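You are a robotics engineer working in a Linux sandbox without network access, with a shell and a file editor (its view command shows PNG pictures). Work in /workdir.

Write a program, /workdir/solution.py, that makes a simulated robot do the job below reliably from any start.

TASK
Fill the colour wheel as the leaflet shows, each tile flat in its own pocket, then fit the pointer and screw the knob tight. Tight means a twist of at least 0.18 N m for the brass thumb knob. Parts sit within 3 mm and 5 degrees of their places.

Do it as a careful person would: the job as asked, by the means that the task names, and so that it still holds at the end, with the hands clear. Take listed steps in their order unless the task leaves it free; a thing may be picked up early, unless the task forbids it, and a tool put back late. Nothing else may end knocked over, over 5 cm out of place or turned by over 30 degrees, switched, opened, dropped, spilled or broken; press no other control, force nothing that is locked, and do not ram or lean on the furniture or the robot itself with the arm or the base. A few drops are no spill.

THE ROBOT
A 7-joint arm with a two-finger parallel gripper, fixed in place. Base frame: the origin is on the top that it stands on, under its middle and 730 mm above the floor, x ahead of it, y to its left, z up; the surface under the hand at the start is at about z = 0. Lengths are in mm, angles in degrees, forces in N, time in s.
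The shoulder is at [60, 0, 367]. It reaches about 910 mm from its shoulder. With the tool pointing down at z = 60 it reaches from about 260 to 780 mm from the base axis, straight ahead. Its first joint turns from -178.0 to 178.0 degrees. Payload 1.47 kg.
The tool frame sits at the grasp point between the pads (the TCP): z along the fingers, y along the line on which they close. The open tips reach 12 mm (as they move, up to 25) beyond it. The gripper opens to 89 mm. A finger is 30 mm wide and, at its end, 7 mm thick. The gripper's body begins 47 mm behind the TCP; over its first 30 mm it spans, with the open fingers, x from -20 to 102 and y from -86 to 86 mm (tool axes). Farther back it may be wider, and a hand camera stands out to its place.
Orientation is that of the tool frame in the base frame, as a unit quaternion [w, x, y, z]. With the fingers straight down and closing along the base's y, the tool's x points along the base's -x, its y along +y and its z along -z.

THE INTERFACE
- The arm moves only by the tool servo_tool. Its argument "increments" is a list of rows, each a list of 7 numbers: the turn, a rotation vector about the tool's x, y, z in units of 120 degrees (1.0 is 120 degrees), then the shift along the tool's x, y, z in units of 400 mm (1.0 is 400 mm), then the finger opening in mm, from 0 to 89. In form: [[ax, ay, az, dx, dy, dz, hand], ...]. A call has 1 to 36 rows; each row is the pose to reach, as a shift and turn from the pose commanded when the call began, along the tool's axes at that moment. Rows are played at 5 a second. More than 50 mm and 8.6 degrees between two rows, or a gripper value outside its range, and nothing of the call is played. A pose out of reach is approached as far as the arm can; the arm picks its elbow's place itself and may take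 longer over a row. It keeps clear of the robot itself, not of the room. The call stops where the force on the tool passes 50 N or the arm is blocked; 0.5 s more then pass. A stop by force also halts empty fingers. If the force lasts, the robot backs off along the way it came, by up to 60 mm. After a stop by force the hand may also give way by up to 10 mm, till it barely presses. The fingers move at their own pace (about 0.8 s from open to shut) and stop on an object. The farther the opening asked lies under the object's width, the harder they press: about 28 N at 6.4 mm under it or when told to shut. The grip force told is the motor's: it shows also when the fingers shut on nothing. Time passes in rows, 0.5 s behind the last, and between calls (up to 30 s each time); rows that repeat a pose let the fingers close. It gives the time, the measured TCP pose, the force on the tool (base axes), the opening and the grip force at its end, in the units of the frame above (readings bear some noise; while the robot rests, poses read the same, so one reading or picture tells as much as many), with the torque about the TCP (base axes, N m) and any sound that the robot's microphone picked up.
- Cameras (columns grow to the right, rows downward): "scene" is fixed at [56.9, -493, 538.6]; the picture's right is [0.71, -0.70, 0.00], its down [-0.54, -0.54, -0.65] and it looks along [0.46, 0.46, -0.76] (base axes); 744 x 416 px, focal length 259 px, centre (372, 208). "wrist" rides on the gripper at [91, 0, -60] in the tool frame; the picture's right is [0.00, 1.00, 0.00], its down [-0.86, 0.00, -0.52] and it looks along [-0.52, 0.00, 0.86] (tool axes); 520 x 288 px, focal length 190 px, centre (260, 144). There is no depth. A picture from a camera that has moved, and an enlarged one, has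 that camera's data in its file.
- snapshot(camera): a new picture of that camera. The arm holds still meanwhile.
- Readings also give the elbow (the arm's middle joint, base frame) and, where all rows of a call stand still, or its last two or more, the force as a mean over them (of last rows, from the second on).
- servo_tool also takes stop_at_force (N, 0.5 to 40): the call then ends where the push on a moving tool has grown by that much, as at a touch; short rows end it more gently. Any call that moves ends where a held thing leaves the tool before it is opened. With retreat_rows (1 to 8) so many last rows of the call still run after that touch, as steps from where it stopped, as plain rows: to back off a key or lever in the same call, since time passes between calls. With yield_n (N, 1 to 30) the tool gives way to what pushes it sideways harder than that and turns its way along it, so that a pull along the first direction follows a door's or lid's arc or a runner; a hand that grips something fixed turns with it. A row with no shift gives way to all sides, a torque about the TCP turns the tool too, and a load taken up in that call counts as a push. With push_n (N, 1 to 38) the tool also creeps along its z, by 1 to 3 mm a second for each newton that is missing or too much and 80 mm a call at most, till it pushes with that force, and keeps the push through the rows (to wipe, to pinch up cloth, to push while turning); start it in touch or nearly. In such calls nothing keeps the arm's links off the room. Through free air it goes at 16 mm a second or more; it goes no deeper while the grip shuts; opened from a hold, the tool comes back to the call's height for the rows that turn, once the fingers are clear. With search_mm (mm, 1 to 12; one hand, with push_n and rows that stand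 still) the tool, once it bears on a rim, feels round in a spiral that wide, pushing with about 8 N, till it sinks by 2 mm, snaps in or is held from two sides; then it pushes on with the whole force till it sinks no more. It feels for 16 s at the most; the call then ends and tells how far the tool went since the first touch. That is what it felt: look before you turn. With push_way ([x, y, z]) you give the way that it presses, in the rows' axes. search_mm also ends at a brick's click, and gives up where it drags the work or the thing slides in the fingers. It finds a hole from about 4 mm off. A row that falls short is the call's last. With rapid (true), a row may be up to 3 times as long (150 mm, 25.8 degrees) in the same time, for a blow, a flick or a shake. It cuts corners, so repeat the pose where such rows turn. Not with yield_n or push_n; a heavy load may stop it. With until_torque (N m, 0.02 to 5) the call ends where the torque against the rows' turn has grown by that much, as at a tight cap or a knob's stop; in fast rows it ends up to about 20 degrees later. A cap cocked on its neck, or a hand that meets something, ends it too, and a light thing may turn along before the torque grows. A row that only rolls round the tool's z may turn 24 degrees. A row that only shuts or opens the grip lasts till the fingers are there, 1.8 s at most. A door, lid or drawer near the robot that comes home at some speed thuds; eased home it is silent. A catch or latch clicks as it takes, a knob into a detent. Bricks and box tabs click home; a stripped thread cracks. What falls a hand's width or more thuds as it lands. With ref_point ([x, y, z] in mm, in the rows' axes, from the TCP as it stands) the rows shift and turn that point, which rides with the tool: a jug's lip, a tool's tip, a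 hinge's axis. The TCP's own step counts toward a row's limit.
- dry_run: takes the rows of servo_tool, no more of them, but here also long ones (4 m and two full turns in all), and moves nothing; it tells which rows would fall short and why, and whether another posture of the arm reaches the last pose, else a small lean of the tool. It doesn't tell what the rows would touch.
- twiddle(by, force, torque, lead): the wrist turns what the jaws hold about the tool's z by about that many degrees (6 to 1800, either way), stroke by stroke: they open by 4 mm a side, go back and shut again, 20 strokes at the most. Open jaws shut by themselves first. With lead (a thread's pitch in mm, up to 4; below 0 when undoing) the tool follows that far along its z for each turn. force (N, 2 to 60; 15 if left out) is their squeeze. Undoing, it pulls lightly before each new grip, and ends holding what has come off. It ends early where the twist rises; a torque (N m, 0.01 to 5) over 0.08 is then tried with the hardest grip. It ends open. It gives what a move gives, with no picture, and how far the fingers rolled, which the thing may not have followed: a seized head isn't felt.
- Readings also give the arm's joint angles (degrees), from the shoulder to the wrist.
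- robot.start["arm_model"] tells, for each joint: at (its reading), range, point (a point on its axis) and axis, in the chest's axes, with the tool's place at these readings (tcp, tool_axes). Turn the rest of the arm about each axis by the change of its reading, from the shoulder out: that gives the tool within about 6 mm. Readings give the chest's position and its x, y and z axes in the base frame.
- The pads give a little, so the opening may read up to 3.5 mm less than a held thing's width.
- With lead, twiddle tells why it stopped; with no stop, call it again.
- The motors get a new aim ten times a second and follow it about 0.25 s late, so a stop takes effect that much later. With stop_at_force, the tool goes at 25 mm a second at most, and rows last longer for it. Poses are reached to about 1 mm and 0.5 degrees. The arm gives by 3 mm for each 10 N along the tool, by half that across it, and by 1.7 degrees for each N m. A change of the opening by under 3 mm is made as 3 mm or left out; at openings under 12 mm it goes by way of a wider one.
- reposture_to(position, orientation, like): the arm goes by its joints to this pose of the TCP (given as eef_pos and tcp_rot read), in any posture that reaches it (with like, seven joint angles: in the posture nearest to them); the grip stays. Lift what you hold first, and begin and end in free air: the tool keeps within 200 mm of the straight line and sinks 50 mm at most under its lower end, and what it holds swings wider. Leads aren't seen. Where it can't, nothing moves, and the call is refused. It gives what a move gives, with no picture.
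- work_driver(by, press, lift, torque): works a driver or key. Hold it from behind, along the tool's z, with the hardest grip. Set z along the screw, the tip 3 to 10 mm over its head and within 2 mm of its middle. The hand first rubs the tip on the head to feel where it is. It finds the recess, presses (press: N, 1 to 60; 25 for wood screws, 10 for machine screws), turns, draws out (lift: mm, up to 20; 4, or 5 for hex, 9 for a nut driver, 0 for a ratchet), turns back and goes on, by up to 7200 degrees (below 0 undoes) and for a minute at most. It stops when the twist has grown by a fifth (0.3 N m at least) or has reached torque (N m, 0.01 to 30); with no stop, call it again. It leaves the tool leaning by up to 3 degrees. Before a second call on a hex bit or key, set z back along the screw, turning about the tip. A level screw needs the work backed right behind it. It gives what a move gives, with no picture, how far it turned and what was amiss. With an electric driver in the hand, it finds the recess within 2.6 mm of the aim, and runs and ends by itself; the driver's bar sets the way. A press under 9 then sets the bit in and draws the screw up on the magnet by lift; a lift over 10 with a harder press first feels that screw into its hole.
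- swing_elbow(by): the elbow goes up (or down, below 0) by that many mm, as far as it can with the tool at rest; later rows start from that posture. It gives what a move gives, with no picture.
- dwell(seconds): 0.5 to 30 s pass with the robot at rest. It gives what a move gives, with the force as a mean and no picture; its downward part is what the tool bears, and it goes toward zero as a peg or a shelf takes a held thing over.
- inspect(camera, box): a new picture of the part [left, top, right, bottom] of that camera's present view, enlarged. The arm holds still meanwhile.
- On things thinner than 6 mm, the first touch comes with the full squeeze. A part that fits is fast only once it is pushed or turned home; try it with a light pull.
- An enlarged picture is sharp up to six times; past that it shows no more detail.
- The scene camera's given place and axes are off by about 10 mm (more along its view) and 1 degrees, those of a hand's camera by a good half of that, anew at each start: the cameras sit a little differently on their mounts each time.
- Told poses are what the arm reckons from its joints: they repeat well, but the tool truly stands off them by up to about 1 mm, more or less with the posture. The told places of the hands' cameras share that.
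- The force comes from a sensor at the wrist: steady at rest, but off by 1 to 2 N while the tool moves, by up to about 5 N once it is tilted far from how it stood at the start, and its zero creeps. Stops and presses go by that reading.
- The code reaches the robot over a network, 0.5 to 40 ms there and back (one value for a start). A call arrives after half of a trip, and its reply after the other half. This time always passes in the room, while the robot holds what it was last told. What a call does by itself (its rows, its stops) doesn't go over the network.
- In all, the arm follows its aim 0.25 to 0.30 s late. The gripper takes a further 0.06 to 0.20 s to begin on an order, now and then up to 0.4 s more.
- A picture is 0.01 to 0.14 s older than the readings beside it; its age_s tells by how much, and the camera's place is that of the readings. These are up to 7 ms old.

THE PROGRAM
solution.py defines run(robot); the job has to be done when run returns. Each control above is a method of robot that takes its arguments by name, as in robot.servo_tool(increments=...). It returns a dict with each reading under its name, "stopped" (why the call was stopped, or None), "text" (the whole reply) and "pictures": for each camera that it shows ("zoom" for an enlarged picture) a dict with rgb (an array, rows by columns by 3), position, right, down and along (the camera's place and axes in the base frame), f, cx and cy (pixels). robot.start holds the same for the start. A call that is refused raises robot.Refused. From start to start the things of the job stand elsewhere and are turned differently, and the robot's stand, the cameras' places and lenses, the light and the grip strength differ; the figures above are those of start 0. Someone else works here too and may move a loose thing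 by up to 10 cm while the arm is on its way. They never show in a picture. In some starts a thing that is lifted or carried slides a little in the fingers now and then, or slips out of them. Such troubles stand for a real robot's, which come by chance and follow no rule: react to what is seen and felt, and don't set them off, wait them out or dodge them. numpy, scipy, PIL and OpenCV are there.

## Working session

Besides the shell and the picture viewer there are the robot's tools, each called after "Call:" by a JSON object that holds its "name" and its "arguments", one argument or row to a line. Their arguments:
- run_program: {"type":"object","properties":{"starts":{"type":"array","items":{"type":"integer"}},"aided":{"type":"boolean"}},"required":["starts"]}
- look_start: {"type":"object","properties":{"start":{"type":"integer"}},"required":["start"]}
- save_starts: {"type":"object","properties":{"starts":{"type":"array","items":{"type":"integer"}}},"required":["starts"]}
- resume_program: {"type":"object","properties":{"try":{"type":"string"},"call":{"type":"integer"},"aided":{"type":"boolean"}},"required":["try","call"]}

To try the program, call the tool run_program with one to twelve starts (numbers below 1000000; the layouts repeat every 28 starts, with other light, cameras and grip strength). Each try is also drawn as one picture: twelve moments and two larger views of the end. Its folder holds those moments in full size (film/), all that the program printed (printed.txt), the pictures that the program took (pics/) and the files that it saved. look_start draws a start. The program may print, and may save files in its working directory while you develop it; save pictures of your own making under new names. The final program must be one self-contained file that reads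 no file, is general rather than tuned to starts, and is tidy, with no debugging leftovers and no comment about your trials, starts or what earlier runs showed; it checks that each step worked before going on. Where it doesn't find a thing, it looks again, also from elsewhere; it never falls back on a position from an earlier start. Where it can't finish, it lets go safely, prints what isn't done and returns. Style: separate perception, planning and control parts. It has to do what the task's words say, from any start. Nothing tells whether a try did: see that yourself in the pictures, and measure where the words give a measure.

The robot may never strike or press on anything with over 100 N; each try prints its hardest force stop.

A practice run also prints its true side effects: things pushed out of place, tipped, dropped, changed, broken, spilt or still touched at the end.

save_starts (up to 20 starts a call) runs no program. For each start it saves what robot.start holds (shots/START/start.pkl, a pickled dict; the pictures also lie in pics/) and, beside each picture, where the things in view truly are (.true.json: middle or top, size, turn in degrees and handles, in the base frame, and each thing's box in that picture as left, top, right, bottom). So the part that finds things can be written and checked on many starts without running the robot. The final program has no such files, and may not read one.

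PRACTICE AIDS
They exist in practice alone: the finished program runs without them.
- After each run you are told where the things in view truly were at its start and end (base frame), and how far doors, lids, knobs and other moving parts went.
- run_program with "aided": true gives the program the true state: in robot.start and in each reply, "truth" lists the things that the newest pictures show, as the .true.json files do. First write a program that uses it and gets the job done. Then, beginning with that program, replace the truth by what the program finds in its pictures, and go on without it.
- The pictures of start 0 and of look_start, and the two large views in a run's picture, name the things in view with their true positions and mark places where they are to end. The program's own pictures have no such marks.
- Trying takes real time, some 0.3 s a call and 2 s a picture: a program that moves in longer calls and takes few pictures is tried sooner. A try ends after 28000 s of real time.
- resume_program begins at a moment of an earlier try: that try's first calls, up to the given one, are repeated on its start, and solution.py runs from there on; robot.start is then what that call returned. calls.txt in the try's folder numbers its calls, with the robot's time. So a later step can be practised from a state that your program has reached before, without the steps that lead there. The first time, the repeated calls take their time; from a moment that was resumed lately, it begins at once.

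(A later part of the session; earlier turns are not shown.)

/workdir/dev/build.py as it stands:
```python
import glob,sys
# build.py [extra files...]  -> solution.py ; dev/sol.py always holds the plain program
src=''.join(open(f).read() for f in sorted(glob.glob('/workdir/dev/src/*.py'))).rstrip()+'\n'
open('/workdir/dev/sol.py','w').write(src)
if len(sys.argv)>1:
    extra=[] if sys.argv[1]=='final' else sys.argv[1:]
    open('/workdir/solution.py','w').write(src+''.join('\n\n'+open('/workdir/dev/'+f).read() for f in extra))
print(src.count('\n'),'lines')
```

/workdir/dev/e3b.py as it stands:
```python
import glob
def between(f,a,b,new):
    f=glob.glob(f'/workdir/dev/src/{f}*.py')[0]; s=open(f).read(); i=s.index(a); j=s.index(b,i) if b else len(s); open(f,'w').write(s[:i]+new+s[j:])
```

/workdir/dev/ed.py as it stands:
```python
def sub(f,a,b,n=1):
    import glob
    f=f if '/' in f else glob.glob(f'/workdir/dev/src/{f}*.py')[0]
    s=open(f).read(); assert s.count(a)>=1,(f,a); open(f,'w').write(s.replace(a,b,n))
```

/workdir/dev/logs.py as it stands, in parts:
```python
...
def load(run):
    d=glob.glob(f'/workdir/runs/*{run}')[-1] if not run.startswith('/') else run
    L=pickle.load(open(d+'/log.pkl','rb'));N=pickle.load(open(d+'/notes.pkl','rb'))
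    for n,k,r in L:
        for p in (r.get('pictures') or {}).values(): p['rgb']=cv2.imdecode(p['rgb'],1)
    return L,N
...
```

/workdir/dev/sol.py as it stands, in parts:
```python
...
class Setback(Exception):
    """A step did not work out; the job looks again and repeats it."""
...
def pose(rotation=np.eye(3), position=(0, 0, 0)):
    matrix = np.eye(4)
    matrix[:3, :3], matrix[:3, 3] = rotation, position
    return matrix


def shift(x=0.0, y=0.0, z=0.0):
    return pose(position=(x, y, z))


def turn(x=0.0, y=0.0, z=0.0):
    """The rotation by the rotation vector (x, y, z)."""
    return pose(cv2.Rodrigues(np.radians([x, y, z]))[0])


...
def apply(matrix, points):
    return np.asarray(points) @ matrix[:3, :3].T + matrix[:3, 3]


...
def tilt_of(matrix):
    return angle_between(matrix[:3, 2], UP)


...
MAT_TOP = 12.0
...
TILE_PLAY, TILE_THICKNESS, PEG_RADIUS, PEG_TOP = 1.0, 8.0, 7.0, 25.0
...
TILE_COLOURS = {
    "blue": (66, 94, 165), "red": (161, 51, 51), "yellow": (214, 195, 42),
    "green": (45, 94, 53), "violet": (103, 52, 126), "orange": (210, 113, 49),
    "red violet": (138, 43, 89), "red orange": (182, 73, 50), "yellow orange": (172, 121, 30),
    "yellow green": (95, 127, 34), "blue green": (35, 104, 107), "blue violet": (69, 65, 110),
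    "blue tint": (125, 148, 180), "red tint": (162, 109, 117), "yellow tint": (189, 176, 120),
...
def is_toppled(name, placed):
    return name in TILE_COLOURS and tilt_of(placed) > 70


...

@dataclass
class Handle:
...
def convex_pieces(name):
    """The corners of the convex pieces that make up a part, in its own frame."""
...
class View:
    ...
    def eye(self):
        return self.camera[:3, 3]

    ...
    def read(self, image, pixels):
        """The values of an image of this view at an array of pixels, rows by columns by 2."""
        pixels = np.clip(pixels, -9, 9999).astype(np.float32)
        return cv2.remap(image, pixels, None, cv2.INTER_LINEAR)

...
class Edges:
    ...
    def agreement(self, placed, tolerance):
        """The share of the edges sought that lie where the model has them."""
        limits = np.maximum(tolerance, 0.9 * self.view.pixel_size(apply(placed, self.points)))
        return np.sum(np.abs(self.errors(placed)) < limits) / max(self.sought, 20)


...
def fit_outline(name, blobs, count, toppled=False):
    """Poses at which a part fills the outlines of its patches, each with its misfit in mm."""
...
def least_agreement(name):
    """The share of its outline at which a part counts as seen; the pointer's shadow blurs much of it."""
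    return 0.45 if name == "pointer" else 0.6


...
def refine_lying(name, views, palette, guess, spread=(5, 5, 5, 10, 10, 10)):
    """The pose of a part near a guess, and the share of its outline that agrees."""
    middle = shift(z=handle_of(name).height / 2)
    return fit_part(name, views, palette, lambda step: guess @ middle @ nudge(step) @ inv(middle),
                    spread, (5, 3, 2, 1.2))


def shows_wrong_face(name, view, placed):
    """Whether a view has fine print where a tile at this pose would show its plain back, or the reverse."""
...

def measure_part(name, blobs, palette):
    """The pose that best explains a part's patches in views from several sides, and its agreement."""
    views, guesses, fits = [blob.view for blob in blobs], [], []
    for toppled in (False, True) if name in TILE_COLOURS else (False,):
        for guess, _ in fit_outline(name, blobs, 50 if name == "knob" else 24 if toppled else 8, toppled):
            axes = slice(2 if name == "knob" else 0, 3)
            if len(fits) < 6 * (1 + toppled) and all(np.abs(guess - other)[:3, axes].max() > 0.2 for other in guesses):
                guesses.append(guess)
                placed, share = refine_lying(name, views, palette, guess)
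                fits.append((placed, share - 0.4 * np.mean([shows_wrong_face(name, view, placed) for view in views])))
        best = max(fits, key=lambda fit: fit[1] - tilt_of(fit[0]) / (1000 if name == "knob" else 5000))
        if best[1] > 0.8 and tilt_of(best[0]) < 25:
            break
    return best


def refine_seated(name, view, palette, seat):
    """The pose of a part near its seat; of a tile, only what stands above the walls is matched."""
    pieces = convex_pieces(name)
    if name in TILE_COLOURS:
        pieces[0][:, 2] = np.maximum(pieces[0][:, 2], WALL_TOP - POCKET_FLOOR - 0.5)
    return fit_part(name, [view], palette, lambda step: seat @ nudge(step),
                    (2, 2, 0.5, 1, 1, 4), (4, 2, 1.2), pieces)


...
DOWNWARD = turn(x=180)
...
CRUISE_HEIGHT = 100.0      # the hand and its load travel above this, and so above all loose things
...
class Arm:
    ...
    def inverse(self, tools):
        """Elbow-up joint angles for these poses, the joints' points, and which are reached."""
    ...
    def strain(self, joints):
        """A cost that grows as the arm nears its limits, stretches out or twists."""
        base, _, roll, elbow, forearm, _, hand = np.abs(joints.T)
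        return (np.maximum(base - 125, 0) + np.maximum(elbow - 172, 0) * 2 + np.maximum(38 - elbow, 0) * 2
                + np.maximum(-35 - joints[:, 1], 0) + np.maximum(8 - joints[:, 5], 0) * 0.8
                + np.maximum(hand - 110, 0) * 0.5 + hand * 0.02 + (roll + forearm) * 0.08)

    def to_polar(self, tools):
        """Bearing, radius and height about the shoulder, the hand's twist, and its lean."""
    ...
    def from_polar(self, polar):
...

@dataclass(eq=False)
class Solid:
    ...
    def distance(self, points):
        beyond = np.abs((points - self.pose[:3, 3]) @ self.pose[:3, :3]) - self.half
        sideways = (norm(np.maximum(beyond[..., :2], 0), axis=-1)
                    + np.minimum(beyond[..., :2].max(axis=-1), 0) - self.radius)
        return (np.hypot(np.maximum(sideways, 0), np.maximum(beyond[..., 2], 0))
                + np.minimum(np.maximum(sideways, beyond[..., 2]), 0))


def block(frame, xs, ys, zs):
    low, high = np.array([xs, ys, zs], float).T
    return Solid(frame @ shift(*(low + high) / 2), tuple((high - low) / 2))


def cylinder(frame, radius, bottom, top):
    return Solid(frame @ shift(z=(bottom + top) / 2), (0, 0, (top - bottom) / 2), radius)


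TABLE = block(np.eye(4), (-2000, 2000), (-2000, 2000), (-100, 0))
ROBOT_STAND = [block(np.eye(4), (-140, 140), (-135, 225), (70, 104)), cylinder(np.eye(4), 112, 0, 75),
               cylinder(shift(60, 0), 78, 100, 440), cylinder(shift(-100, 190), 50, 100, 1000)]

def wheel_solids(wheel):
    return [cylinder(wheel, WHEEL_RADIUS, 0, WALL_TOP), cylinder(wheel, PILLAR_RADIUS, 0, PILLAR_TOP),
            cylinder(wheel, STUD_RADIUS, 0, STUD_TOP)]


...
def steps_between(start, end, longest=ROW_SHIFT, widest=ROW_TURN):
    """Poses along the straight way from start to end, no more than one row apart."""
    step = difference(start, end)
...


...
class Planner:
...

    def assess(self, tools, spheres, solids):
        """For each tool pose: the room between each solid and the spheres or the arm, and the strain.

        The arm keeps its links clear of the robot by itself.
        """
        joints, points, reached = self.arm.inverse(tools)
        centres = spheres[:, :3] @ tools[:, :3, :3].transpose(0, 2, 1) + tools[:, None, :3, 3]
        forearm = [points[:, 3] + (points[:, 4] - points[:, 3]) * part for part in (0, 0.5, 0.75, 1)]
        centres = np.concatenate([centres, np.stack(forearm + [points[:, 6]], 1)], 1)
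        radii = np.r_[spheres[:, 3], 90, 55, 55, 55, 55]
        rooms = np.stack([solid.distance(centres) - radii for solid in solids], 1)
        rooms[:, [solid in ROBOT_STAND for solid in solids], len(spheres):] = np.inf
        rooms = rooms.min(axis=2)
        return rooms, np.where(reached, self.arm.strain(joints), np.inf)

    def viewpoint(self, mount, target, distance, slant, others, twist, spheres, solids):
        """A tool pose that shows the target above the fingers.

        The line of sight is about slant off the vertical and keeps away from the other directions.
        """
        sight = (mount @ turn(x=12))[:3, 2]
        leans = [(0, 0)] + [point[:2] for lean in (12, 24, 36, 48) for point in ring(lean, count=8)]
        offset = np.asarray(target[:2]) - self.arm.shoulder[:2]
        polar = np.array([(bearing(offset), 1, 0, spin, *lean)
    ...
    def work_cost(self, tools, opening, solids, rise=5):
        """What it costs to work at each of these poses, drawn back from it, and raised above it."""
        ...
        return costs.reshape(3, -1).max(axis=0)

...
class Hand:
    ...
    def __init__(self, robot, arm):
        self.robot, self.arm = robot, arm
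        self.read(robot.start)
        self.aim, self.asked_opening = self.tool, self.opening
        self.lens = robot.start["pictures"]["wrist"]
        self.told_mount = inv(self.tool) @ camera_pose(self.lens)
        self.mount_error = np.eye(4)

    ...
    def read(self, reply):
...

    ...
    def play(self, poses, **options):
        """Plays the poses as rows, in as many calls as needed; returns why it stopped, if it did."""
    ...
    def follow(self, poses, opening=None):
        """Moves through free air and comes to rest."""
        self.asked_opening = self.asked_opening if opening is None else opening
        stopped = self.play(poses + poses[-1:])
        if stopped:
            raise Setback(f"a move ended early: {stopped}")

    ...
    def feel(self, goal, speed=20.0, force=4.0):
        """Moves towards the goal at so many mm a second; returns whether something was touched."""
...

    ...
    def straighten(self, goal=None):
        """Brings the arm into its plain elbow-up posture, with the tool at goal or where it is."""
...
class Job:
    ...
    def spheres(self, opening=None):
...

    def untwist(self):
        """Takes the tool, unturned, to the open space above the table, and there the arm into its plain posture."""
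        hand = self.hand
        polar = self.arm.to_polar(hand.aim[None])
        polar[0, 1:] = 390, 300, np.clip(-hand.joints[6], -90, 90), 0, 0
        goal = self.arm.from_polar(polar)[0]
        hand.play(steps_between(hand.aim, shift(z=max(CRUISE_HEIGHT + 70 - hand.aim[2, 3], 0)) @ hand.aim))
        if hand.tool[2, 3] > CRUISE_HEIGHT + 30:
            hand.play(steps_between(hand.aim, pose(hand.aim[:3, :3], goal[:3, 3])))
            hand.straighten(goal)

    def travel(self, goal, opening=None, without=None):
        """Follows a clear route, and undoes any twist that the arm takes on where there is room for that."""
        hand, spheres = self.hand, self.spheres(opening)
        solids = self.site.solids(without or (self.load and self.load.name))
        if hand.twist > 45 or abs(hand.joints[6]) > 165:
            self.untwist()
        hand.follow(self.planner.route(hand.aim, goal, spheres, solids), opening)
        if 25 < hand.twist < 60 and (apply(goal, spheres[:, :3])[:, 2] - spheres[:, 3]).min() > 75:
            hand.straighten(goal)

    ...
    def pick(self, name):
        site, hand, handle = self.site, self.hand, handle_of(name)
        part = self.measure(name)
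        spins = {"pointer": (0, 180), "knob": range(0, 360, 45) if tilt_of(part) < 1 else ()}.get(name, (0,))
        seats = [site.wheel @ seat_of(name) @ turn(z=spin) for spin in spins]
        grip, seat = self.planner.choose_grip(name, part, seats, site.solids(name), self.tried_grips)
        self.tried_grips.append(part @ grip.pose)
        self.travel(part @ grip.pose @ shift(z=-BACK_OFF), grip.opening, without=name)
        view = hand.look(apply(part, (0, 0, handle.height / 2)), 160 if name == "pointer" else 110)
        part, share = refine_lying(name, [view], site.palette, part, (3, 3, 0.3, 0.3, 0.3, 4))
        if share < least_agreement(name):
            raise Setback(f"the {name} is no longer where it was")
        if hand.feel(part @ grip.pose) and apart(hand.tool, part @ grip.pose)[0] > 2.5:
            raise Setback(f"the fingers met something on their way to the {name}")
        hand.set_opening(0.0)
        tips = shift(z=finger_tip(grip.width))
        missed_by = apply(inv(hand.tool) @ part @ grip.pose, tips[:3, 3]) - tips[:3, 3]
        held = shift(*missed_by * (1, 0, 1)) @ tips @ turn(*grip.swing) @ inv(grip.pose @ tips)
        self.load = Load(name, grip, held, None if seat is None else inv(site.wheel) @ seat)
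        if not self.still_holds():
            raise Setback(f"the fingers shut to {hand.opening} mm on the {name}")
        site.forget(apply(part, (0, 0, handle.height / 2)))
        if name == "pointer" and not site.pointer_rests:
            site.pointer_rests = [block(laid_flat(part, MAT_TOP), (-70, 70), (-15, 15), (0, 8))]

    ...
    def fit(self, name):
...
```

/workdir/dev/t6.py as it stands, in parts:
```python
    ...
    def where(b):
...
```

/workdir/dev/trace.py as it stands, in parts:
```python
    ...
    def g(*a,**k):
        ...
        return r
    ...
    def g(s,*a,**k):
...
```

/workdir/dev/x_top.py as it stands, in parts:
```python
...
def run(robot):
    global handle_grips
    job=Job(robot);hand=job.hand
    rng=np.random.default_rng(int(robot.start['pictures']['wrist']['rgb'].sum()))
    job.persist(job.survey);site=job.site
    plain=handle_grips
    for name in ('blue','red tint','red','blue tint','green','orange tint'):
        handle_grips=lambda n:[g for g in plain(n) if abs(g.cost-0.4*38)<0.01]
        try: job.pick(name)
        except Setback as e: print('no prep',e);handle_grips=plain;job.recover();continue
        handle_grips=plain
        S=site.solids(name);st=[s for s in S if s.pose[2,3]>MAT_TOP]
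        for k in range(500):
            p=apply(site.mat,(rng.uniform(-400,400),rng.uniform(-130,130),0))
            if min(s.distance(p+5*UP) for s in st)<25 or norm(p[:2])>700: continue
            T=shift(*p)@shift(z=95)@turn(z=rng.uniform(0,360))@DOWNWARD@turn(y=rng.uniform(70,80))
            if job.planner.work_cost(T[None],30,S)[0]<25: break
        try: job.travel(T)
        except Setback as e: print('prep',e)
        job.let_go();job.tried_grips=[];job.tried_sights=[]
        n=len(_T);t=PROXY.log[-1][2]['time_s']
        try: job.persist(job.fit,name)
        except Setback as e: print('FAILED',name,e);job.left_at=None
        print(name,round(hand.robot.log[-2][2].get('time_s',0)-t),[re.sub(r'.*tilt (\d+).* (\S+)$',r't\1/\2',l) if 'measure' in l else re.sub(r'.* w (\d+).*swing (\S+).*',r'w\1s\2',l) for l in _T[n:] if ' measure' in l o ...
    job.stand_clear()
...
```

View /workdir/dev/a.png

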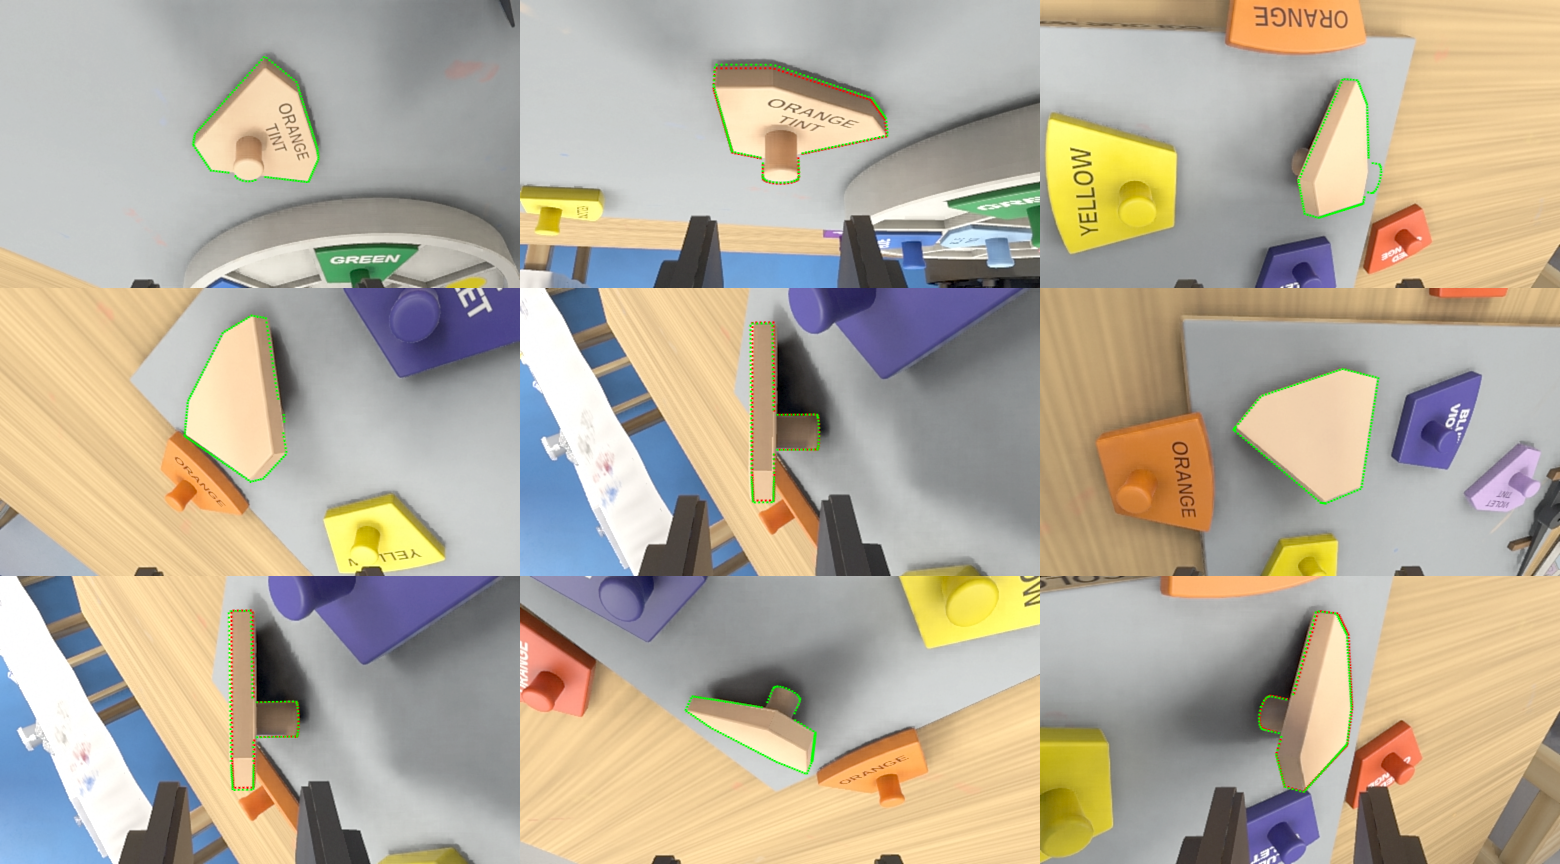

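```bash
cd /workdir/dev; cat > e57.py <<'EOF'
from ed import sub
from e3b import between
between('40','    def assess(','    def viewpoint(','''    def assess(self, tools, spheres, solids):
        """For each tool pose: the room between each solid and the spheres or the arm, and the strain."""
        joints, points, reached = self.arm.inverse(tools)
        centres = spheres[:, :3] @ tools[:, :3, :3].transpose(0, 2, 1) + tools[:, None, :3, 3]
        shoulder, elbow, wrist = points[:, 1], points[:, 3], points[:, 4]
        links = [(shoulder + 3 * elbow) / 4, elbow, (elbow + wrist) / 2, (elbow + 3 * wrist) / 4, wrist, points[:, 6]]
        centres = np.concatenate([centres, np.stack(links, 1)], 1)
        radii = np.r_[spheres[:, 3], 70, 90, 55, 55, 55, 55]
        rooms = np.stack([solid.distance(centres) - radii for solid in solids], 1)
        rooms[:, [solid is COLUMN for solid in solids], len(spheres):] = np.inf
        return rooms.min(axis=2), np.where(reached, self.arm.strain(joints), np.inf)

''')
between('40','ROBOT_STAND = [','def wheel_solids','''COLUMN = cylinder(shift(60, 0), 78, 100, 440)       # the arm keeps its own links clear of this
ROBOT_STAND = [COLUMN, block(np.eye(4), (-140, 140), (-135, 225), (70, 104)), cylinder(np.eye(4), 112, 0, 75),
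               cylinder(shift(-100, 190), 50, 100, 1000)]


''')
sub('40','@dataclass(eq=False)','@dataclass')
sub('50','''        stopped = self.play(poses + poses[-1:])
        if stopped:
            raise Setback(f"a move ended early: {stopped}")''','''        self.stalled = self.play(poses + poses[-1:])
        if self.stalled:
            raise Setback(f"a move ended early: {self.stalled}")''')
sub('50','self.aim, self.asked_opening = self.tool, self.opening','self.aim, self.asked_opening, self.stalled = self.tool, self.opening, None')
sub('60','if hand.twist > 45 or','if hand.stalled or hand.twist > 45 or')
between('60','    def untwist(','    def travel(','''    def untwist(self):
        """Takes the tool, unturned, to the open space above the table, and there the arm into its plain posture."""
        hand = self.hand
        polar = self.arm.to_polar(hand.aim[None])
        polar[0] = np.clip(polar[0, 0], -80, 70), 390, 300, np.clip(-hand.joints[6], -90, 90), 0, 0
        goal = self.arm.from_polar(polar)[0]
        hand.play(steps_between(hand.aim, shift(z=max(CRUISE_HEIGHT + 70 - hand.aim[2, 3], 0)) @ hand.aim))
        hand.play(steps_between(hand.aim, pose(hand.aim[:3, :3], goal[:3, 3])))
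        if hand.tool[2, 3] > CRUISE_HEIGHT + 40:
            hand.straighten(goal)

''')
sub('60','''        part, share = refine_lying(name, [view], site.palette, part, (3, 3, 0.3, 0.3, 0.3, 4))
        if share < least_agreement(name):
''','''        edge_on = is_toppled(name, part)
        spread = (0.1, 0.1, 1, 0.1, 0.1, 0.1) if edge_on else (3, 3, 0.3, 0.3, 0.3, 4)
        part, share = refine_lying(name, [view], site.palette, part, spread)
        if share < least_agreement(name) / (2 if edge_on else 1):
''')
between('36','def measure_part(','def refine_seated(','''def distinct(name, poses):
    """The poses that are turned differently from all before them."""
    axes = [placed[:3, 2:3] if name == "knob" else placed[:3, :3] for placed in poses]
    return [placed for index, placed in enumerate(poses)
            if all(np.abs(axes[index] - other).max() > 0.2 for other in axes[:index])]


def measure_part(name, blobs, palette):
    """The pose that best explains a part's patches in views from several sides, and its agreement."""
    views = [blob.view for blob in blobs]

    def best_from(guesses):
        fits = [refine_lying(name, views, palette, guess) for guess in distinct(name, guesses)[:6]]
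        fits = [(placed, share - 0.4 * np.mean([shows_wrong_face(name, view, placed) for view in views]))
                for placed, share in fits]
        return max(fits, key=lambda fit: fit[1] - min(tilt_of(fit[0]), 90) / 1000)

    part, share = best_from([guess for guess, _ in fit_outline(name, blobs, 50 if name == "knob" else 8)])
    if name in TILE_COLOURS and (share < 0.8 or tilt_of(part) > 25):
        flipped = part @ shift(z=TILE_THICKNESS) @ turn(x=180)
        return best_from([part, flipped] + [guess for guess, _ in fit_outline(name, blobs, 24, toppled=True)])
    return part, share


''')
s=open('x_top.py').read()
a=s.index("            T=shift");b=s.index("        try: job.travel")
s=s[:a]+'''            T=shift(*p)@turn(z=rng.uniform(0,360))@DOWNWARD@turn(y=64)
            T=shift(z=MAT_TOP+2+k//20-apply(T@job.load.held,np.vstack(convex_pieces(name)))[:,2].min())@T
            if job.planner.work_cost(T[None],25,S)[0]<45: break
'''+s[b:]
s=s.replace("job.travel(T)","job.travel(shift(z=25)@T);hand.feel(T)").replace("if ' measure' in l or","if ' measure ' in l or").replace("if 'measure' in l else","if ' measure ' in l else")
s=s.replace("abs(g.cost-0.4*38)<0.01]","abs(g.cost-0.4*38)<0.01 and rng.random()<0.3]").replace("'blue','red tint','red','blue tint','green','orange tint'","'blue','red tint','red','violet tint','green','orange tint','yellow tint','red violet'").replace("1100","1300")
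open('x_top.py','w').write(s)
EOF
PYTHONPATH=. python e57.py; python build.py trace.py x_top.py logshim.py
```

```text
2036 lines
```

Call:
{"name": "run_program", "arguments": {
  "starts": [4,13,16,17]
}}

```text
start 4: the program ran to its end; ended at 786 s after 415 calls; force stops 0; side effects: none; picture: runs/026_start4/film.png
truly, at the start (base frame, mm): colour wheel base middle [356.0, 237.0, 51.0], turned 89.0 degrees; yellow tile middle [130.0, 540.0, 23.0], turned 6.0 degrees; yellow orange tile middle [310.0, 48.0, 25.0], turned 112.0 degrees; orange tile middle [102.0, 645.0, 13.0], turned 10.0 degrees; red orange tile middle [362.0, 616.0, 25.0], turned -42.0 degrees; red tile middle [269.0, 615.0, 25.0], turned -106.0 degrees; red violet tile middle [477.0, -100.0, 25.0], turned -137.0 degrees; violet tile middle [123.0, 446.0, 21.0], turned 19.0 degrees; blue violet tile middle [363.0, 735.0, 13.0], turned 21.0 degrees; blue tile middle [273.0, 528.0, 25.0], turned -76.0 degrees; blue green tile middle [296.0, -152.0, 25.0], turned -85.0 degrees; green tile middle [195.0, -151.0, 25.0], turned -99.0 degrees; yellow green tile middle [362.0, -148.0, 25.0], turned -86.0 degrees; yellow tint tile middle [273.0, -55.0, 25.0], turned -102.0 degrees; orange tint tile middle [353.0, 431.0, 25.0], turned -103.0 degrees; red tint tile middle [190.0, -55.0, 25.0], turned -89.0 degrees
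truly, at the end (base frame, mm): colour wheel base middle [356.0, 237.0, 51.0], turned 89.0 degrees; yellow tile middle [129.0, 539.0, 23.0], turned 5.0 degrees; yellow orange tile middle [310.0, 48.0, 25.0], turned 112.0 degrees; orange tile middle [102.0, 645.0, 13.0], turned 10.0 degrees; red orange tile middle [362.0, 616.0, 25.0], turned -42.0 degrees; red tile middle [409.0, 325.0, 47.0], turned -31.0 degrees; red violet tile middle [448.0, -57.0, 25.0], turned -138.0 degrees; violet tile middle [123.0, 445.0, 21.0], turned 19.0 degrees; blue violet tile middle [363.0, 735.0, 13.0], turned 21.0 degrees; blue tile middle [406.0, 147.0, 47.0], turned -151.0 degrees; blue green tile middle [296.0, -152.0, 25.0], turned -85.0 degrees; green tile middle [304.0, 150.0, 47.0], turned 149.0 degrees; yellow green tile middle [362.0, -148.0, 25.0], turned -86.0 degrees; yellow tint tile middle [308.0, 238.0, 47.0], turned 89.0 degrees; orange tint tile middle [333.0, 278.0, 47.0], turned 29.0 degrees; red tint tile middle [381.0, 277.0, 47.0], turned -31.0 degrees
68 blue 46 ['t0/1.00', 'w14s0']
113 red tint 46 ['t0/0.99', 'w14s0']
172 red 74 ['t89/0.93', 'w8s0', 't0/0.98', 'w14s0']
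210 violet tint 42 ['t0/1.00', 'w14s0']
244 could not look round: a move ended early: fell short
271 green 85 ['t91/0.99', 'w8s0', 't0/1.00', 'w14s0']
301 setback: the outline of the orange tint is unclear
366 orange tint 154 ['t159/0.26', 't161/0.24', 't133/0.98', 'w8s0', 't0/1.00', 'w14s0']
404 yellow tint 45 ['t0/1.00', 'w14s0']
411 no prep the red violet is no longer where it was
415 calls 416 real 1197 cpu 95

start 13: the program ran to its end; ended at 590 s after 316 calls; force stops 0; side effects: none; picture: runs/026_start13/film.png
truly, at the start (base frame, mm): colour wheel base middle [470.0, 32.0, 51.0], turned -135.0 degrees; yellow tile middle [527.0, 319.0, 25.0], turned -11.0 degrees; yellow orange tile middle [280.0, -214.0, 25.0], turned -50.0 degrees; orange tile middle [430.0, 289.0, 13.0], turned 34.0 degrees; red orange tile middle [784.0, 305.0, 25.0], turned -57.0 degrees; red tile middle [581.0, 197.0, 25.0], turned -134.0 degrees; red violet tile middle [306.0, -77.0, 25.0], turned -121.0 degrees; violet tile middle [628.0, 425.0, 25.0], turned 96.0 degrees; blue violet tile middle [772.0, 398.0, 13.0], turned 47.0 degrees; blue tile middle [649.0, 266.0, 25.0], turned -121.0 degrees; blue green tile middle [152.0, -296.0, 20.0], turned -41.0 degrees; green tile middle [111.0, -155.0, 25.0], turned -145.0 degrees; yellow green tile middle [276.0, -359.0, 25.0], turned -97.0 degrees; yellow tint tile middle [234.0, -143.0, 25.0], turned -148.0 degrees; orange tint tile middle [645.0, 137.0, 25.0], turned -8.0 degrees; red tint tile middle [176.0, -84.0, 25.0], turned -135.0 degrees
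truly, at the end (base frame, mm): colour wheel base middle [470.0, 32.0, 51.0], turned -135.0 degrees; yellow tile middle [527.0, 319.0, 25.0], turned -11.0 degrees; yellow orange tile middle [280.0, -214.0, 25.0], turned -50.0 degrees; orange tile middle [430.0, 289.0, 13.0], turned 34.0 degrees; red orange tile middle [784.0, 305.0, 25.0], turned -57.0 degrees; red tile middle [372.0, 5.0, 47.0], turned 105.0 degrees; red violet tile middle [371.0, 59.0, 47.0], turned 75.0 degrees; violet tile middle [628.0, 425.0, 25.0], turned 96.0 degrees; blue violet tile middle [772.0, 398.0, 13.0], turned 47.0 degrees; blue tile middle [497.0, 131.0, 47.0], turned -16.0 degrees; blue green tile middle [152.0, -296.0, 19.0], turned -41.0 degrees; green tile middle [111.0, -155.0, 25.0], turned -145.0 degrees; yellow green tile middle [276.0, -359.0, 25.0], turned -97.0 degrees; yellow tint tile middle [504.0, -2.0, 47.0], turned -135.0 degrees; orange tint tile middle [457.0, -14.0, 47.0], turned 164.0 degrees; red tint tile middle [176.0, -84.0, 25.0], turned -135.0 degrees
66 blue 42 ['t1/0.98', 'w14s0']
70 no prep no grip on the red tint is in reach
111 red 42 ['t0/0.99', 'w14s0']
171 violet tint 94 ['t91/0.85', 't90/0.81', 't90/0.87', 'w8s0', 't0/1.00', 'w14s0']
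176 no prep no grip on the green is in reach
235 orange tint 74 ['t134/0.92', 'w8s0', 't0/1.00', 'w14s0']
276 yellow tint 40 ['t0/0.99', 'w14s0']
314 red violet 40 ['t0/1.00', 'w14s0']
316 calls 317 real 912 cpu 63

start 16: the program ran to its end; ended at 666 s after 354 calls; force stops 0; side effects: none; picture: runs/026_start16/film.png
truly, at the start (base frame, mm): colour wheel base middle [310.0, 255.0, 51.0], turned -90.0 degrees; yellow tile middle [177.0, 537.0, 25.0], turned -28.0 degrees; yellow orange tile middle [447.0, -85.0, 25.0], turned 117.0 degrees; orange tile middle [140.0, 688.0, 25.0], turned -155.0 degrees; red orange tile middle [418.0, 715.0, 19.0], turned -93.0 degrees; red tile middle [271.0, 450.0, 25.0], turned -89.0 degrees; red violet tile middle [271.0, 62.0, 25.0], turned -76.0 degrees; violet tile middle [124.0, 350.0, 22.0], turned 175.0 degrees; blue violet tile middle [271.0, 640.0, 25.0], turned -87.0 degrees; blue tile middle [293.0, 559.0, 25.0], turned 23.0 degrees; blue green tile middle [271.0, -131.0, 25.0], turned -98.0 degrees; green tile middle [188.0, -131.0, 25.0], turned -100.0 degrees; yellow green tile middle [370.0, -204.0, 19.0], turned 73.0 degrees; yellow tint tile middle [266.0, -36.0, 25.0], turned -103.0 degrees; orange tint tile middle [350.0, 449.0, 25.0], turned -103.0 degrees; red tint tile middle [183.0, -35.0, 25.0], turned -90.0 degrees
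truly, at the end (base frame, mm): colour wheel base middle [310.0, 255.0, 51.0], turned -90.0 degrees; yellow tile middle [177.0, 537.0, 25.0], turned -27.0 degrees; yellow orange tile middle [447.0, -85.0, 25.0], turned 117.0 degrees; orange tile middle [140.0, 688.0, 25.0], turned -155.0 degrees; red orange tile middle [418.0, 715.0, 19.0], turned -93.0 degrees; red tile middle [259.0, 167.0, 47.0], turned 150.0 degrees; red violet tile middle [222.0, 204.0, 47.0], turned 120.0 degrees; violet tile middle [124.0, 350.0, 21.0], turned 175.0 degrees; blue violet tile middle [270.0, 644.0, 25.0], turned -88.0 degrees; blue tile middle [258.0, 344.0, 47.0], turned 30.0 degrees; blue green tile middle [271.0, -131.0, 25.0], turned -98.0 degrees; green tile middle [360.0, 343.0, 47.0], turned -30.0 degrees; yellow green tile middle [370.0, -204.0, 19.0], turned 74.0 degrees; yellow tint tile middle [357.0, 255.0, 47.0], turned -90.0 degrees; orange tint tile middle [333.0, 214.0, 47.0], turned -150.0 degrees; red tint tile middle [286.0, 214.0, 47.0], turned 151.0 degrees
81 blue 48 ['t0/0.98', 'w14s0']
120 red tint 45 ['t13/0.99', 'w14s0']
157 red 47 ['t0/0.92', 'w14s0']
197 violet tint 38 ['t0/1.00', 'w14s0']
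240 green 39 ['t0/0.98', 'w14s0']
276 orange tint 39 ['t0/1.00', 'w14s0']
285 prep no clear way to [204. -72.  64.]
311 yellow tint 33 ['t0/0.99', 'w14s0']
352 red violet 41 ['t0/0.99', 'w14s0']
354 calls 355 real 1013 cpu 75

start 17: the program ran to its end; ended at 684 s after 381 calls; force stops 0; side effects: none; picture: runs/026_start17/film.png
truly, at the start (base frame, mm): colour wheel base middle [364.0, -83.0, 51.0], turned -135.0 degrees; yellow tile middle [328.0, 201.0, 13.0], turned 124.0 degrees; yellow orange tile middle [203.0, -426.0, 25.0], turned -107.0 degrees; orange tile middle [473.0, 330.0, 13.0], turned -2.0 degrees; red orange tile middle [695.0, 201.0, 25.0], turned 144.0 degrees; red tile middle [475.0, 83.0, 25.0], turned -133.0 degrees; red violet tile middle [200.0, -192.0, 25.0], turned -121.0 degrees; violet tile middle [475.0, 215.0, 25.0], turned -151.0 degrees; blue violet tile middle [609.0, 217.0, 25.0], turned -132.0 degrees; blue tile middle [543.0, 151.0, 25.0], turned -121.0 degrees; blue green tile middle [58.0, -344.0, 25.0], turned -31.0 degrees; green tile middle [5.0, -270.0, 25.0], turned -144.0 degrees; yellow green tile middle [87.0, -443.0, 21.0], turned -38.0 degrees; yellow tint tile middle [128.0, -258.0, 25.0], turned -148.0 degrees; orange tint tile middle [530.0, 26.0, 25.0], turned -148.0 degrees; red tint tile middle [70.0, -199.0, 25.0], turned -135.0 degrees
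truly, at the end (base frame, mm): colour wheel base middle [364.0, -83.0, 51.0], turned -135.0 degrees; yellow tile middle [328.0, 201.0, 13.0], turned 124.0 degrees; yellow orange tile middle [203.0, -426.0, 25.0], turned -107.0 degrees; orange tile middle [473.0, 330.0, 13.0], turned -2.0 degrees; red orange tile middle [695.0, 201.0, 25.0], turned 144.0 degrees; red tile middle [266.0, -110.0, 47.0], turned 104.0 degrees; red violet tile middle [266.0, -57.0, 47.0], turned 74.0 degrees; violet tile middle [475.0, 215.0, 25.0], turned -151.0 degrees; blue violet tile middle [610.0, 218.0, 25.0], turned -132.0 degrees; blue tile middle [391.0, 16.0, 47.0], turned -16.0 degrees; blue green tile middle [58.0, -344.0, 25.0], turned -31.0 degrees; green tile middle [462.0, -57.0, 47.0], turned -75.0 degrees; yellow green tile middle [86.0, -444.0, 21.0], turned -39.0 degrees; yellow tint tile middle [398.0, -117.0, 47.0], turned -135.0 degrees; orange tint tile middle [352.0, -129.0, 47.0], turned 165.0 degrees; red tint tile middle [318.0, -96.0, 47.0], turned 105.0 degrees
66 blue 42 ['t11/0.91', 'w14s0']
127 red tint 80 ['t91/0.90', 'w8s0', 't0/0.92', 'w14s0']
169 red 48 ['t0/0.98', 'w14s0']
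206 violet tint 39 ['t0/0.97', 'w14s0']
245 green 42 ['t0/0.97', 'w14s0']
254 prep a move ended early: stopped in row 9: the held thing left the tool; the commanded pose is now the measured one
283 orange tint 39 ['t0/0.95', 'w14s0']
338 yellow tint 73 ['t149/1.00', 'w8s0', 't0/0.98', 'w14s0']
379 red violet 41 ['t0/1.00', 'w14s0']
381 calls 382 real 1054 cpu 69
```

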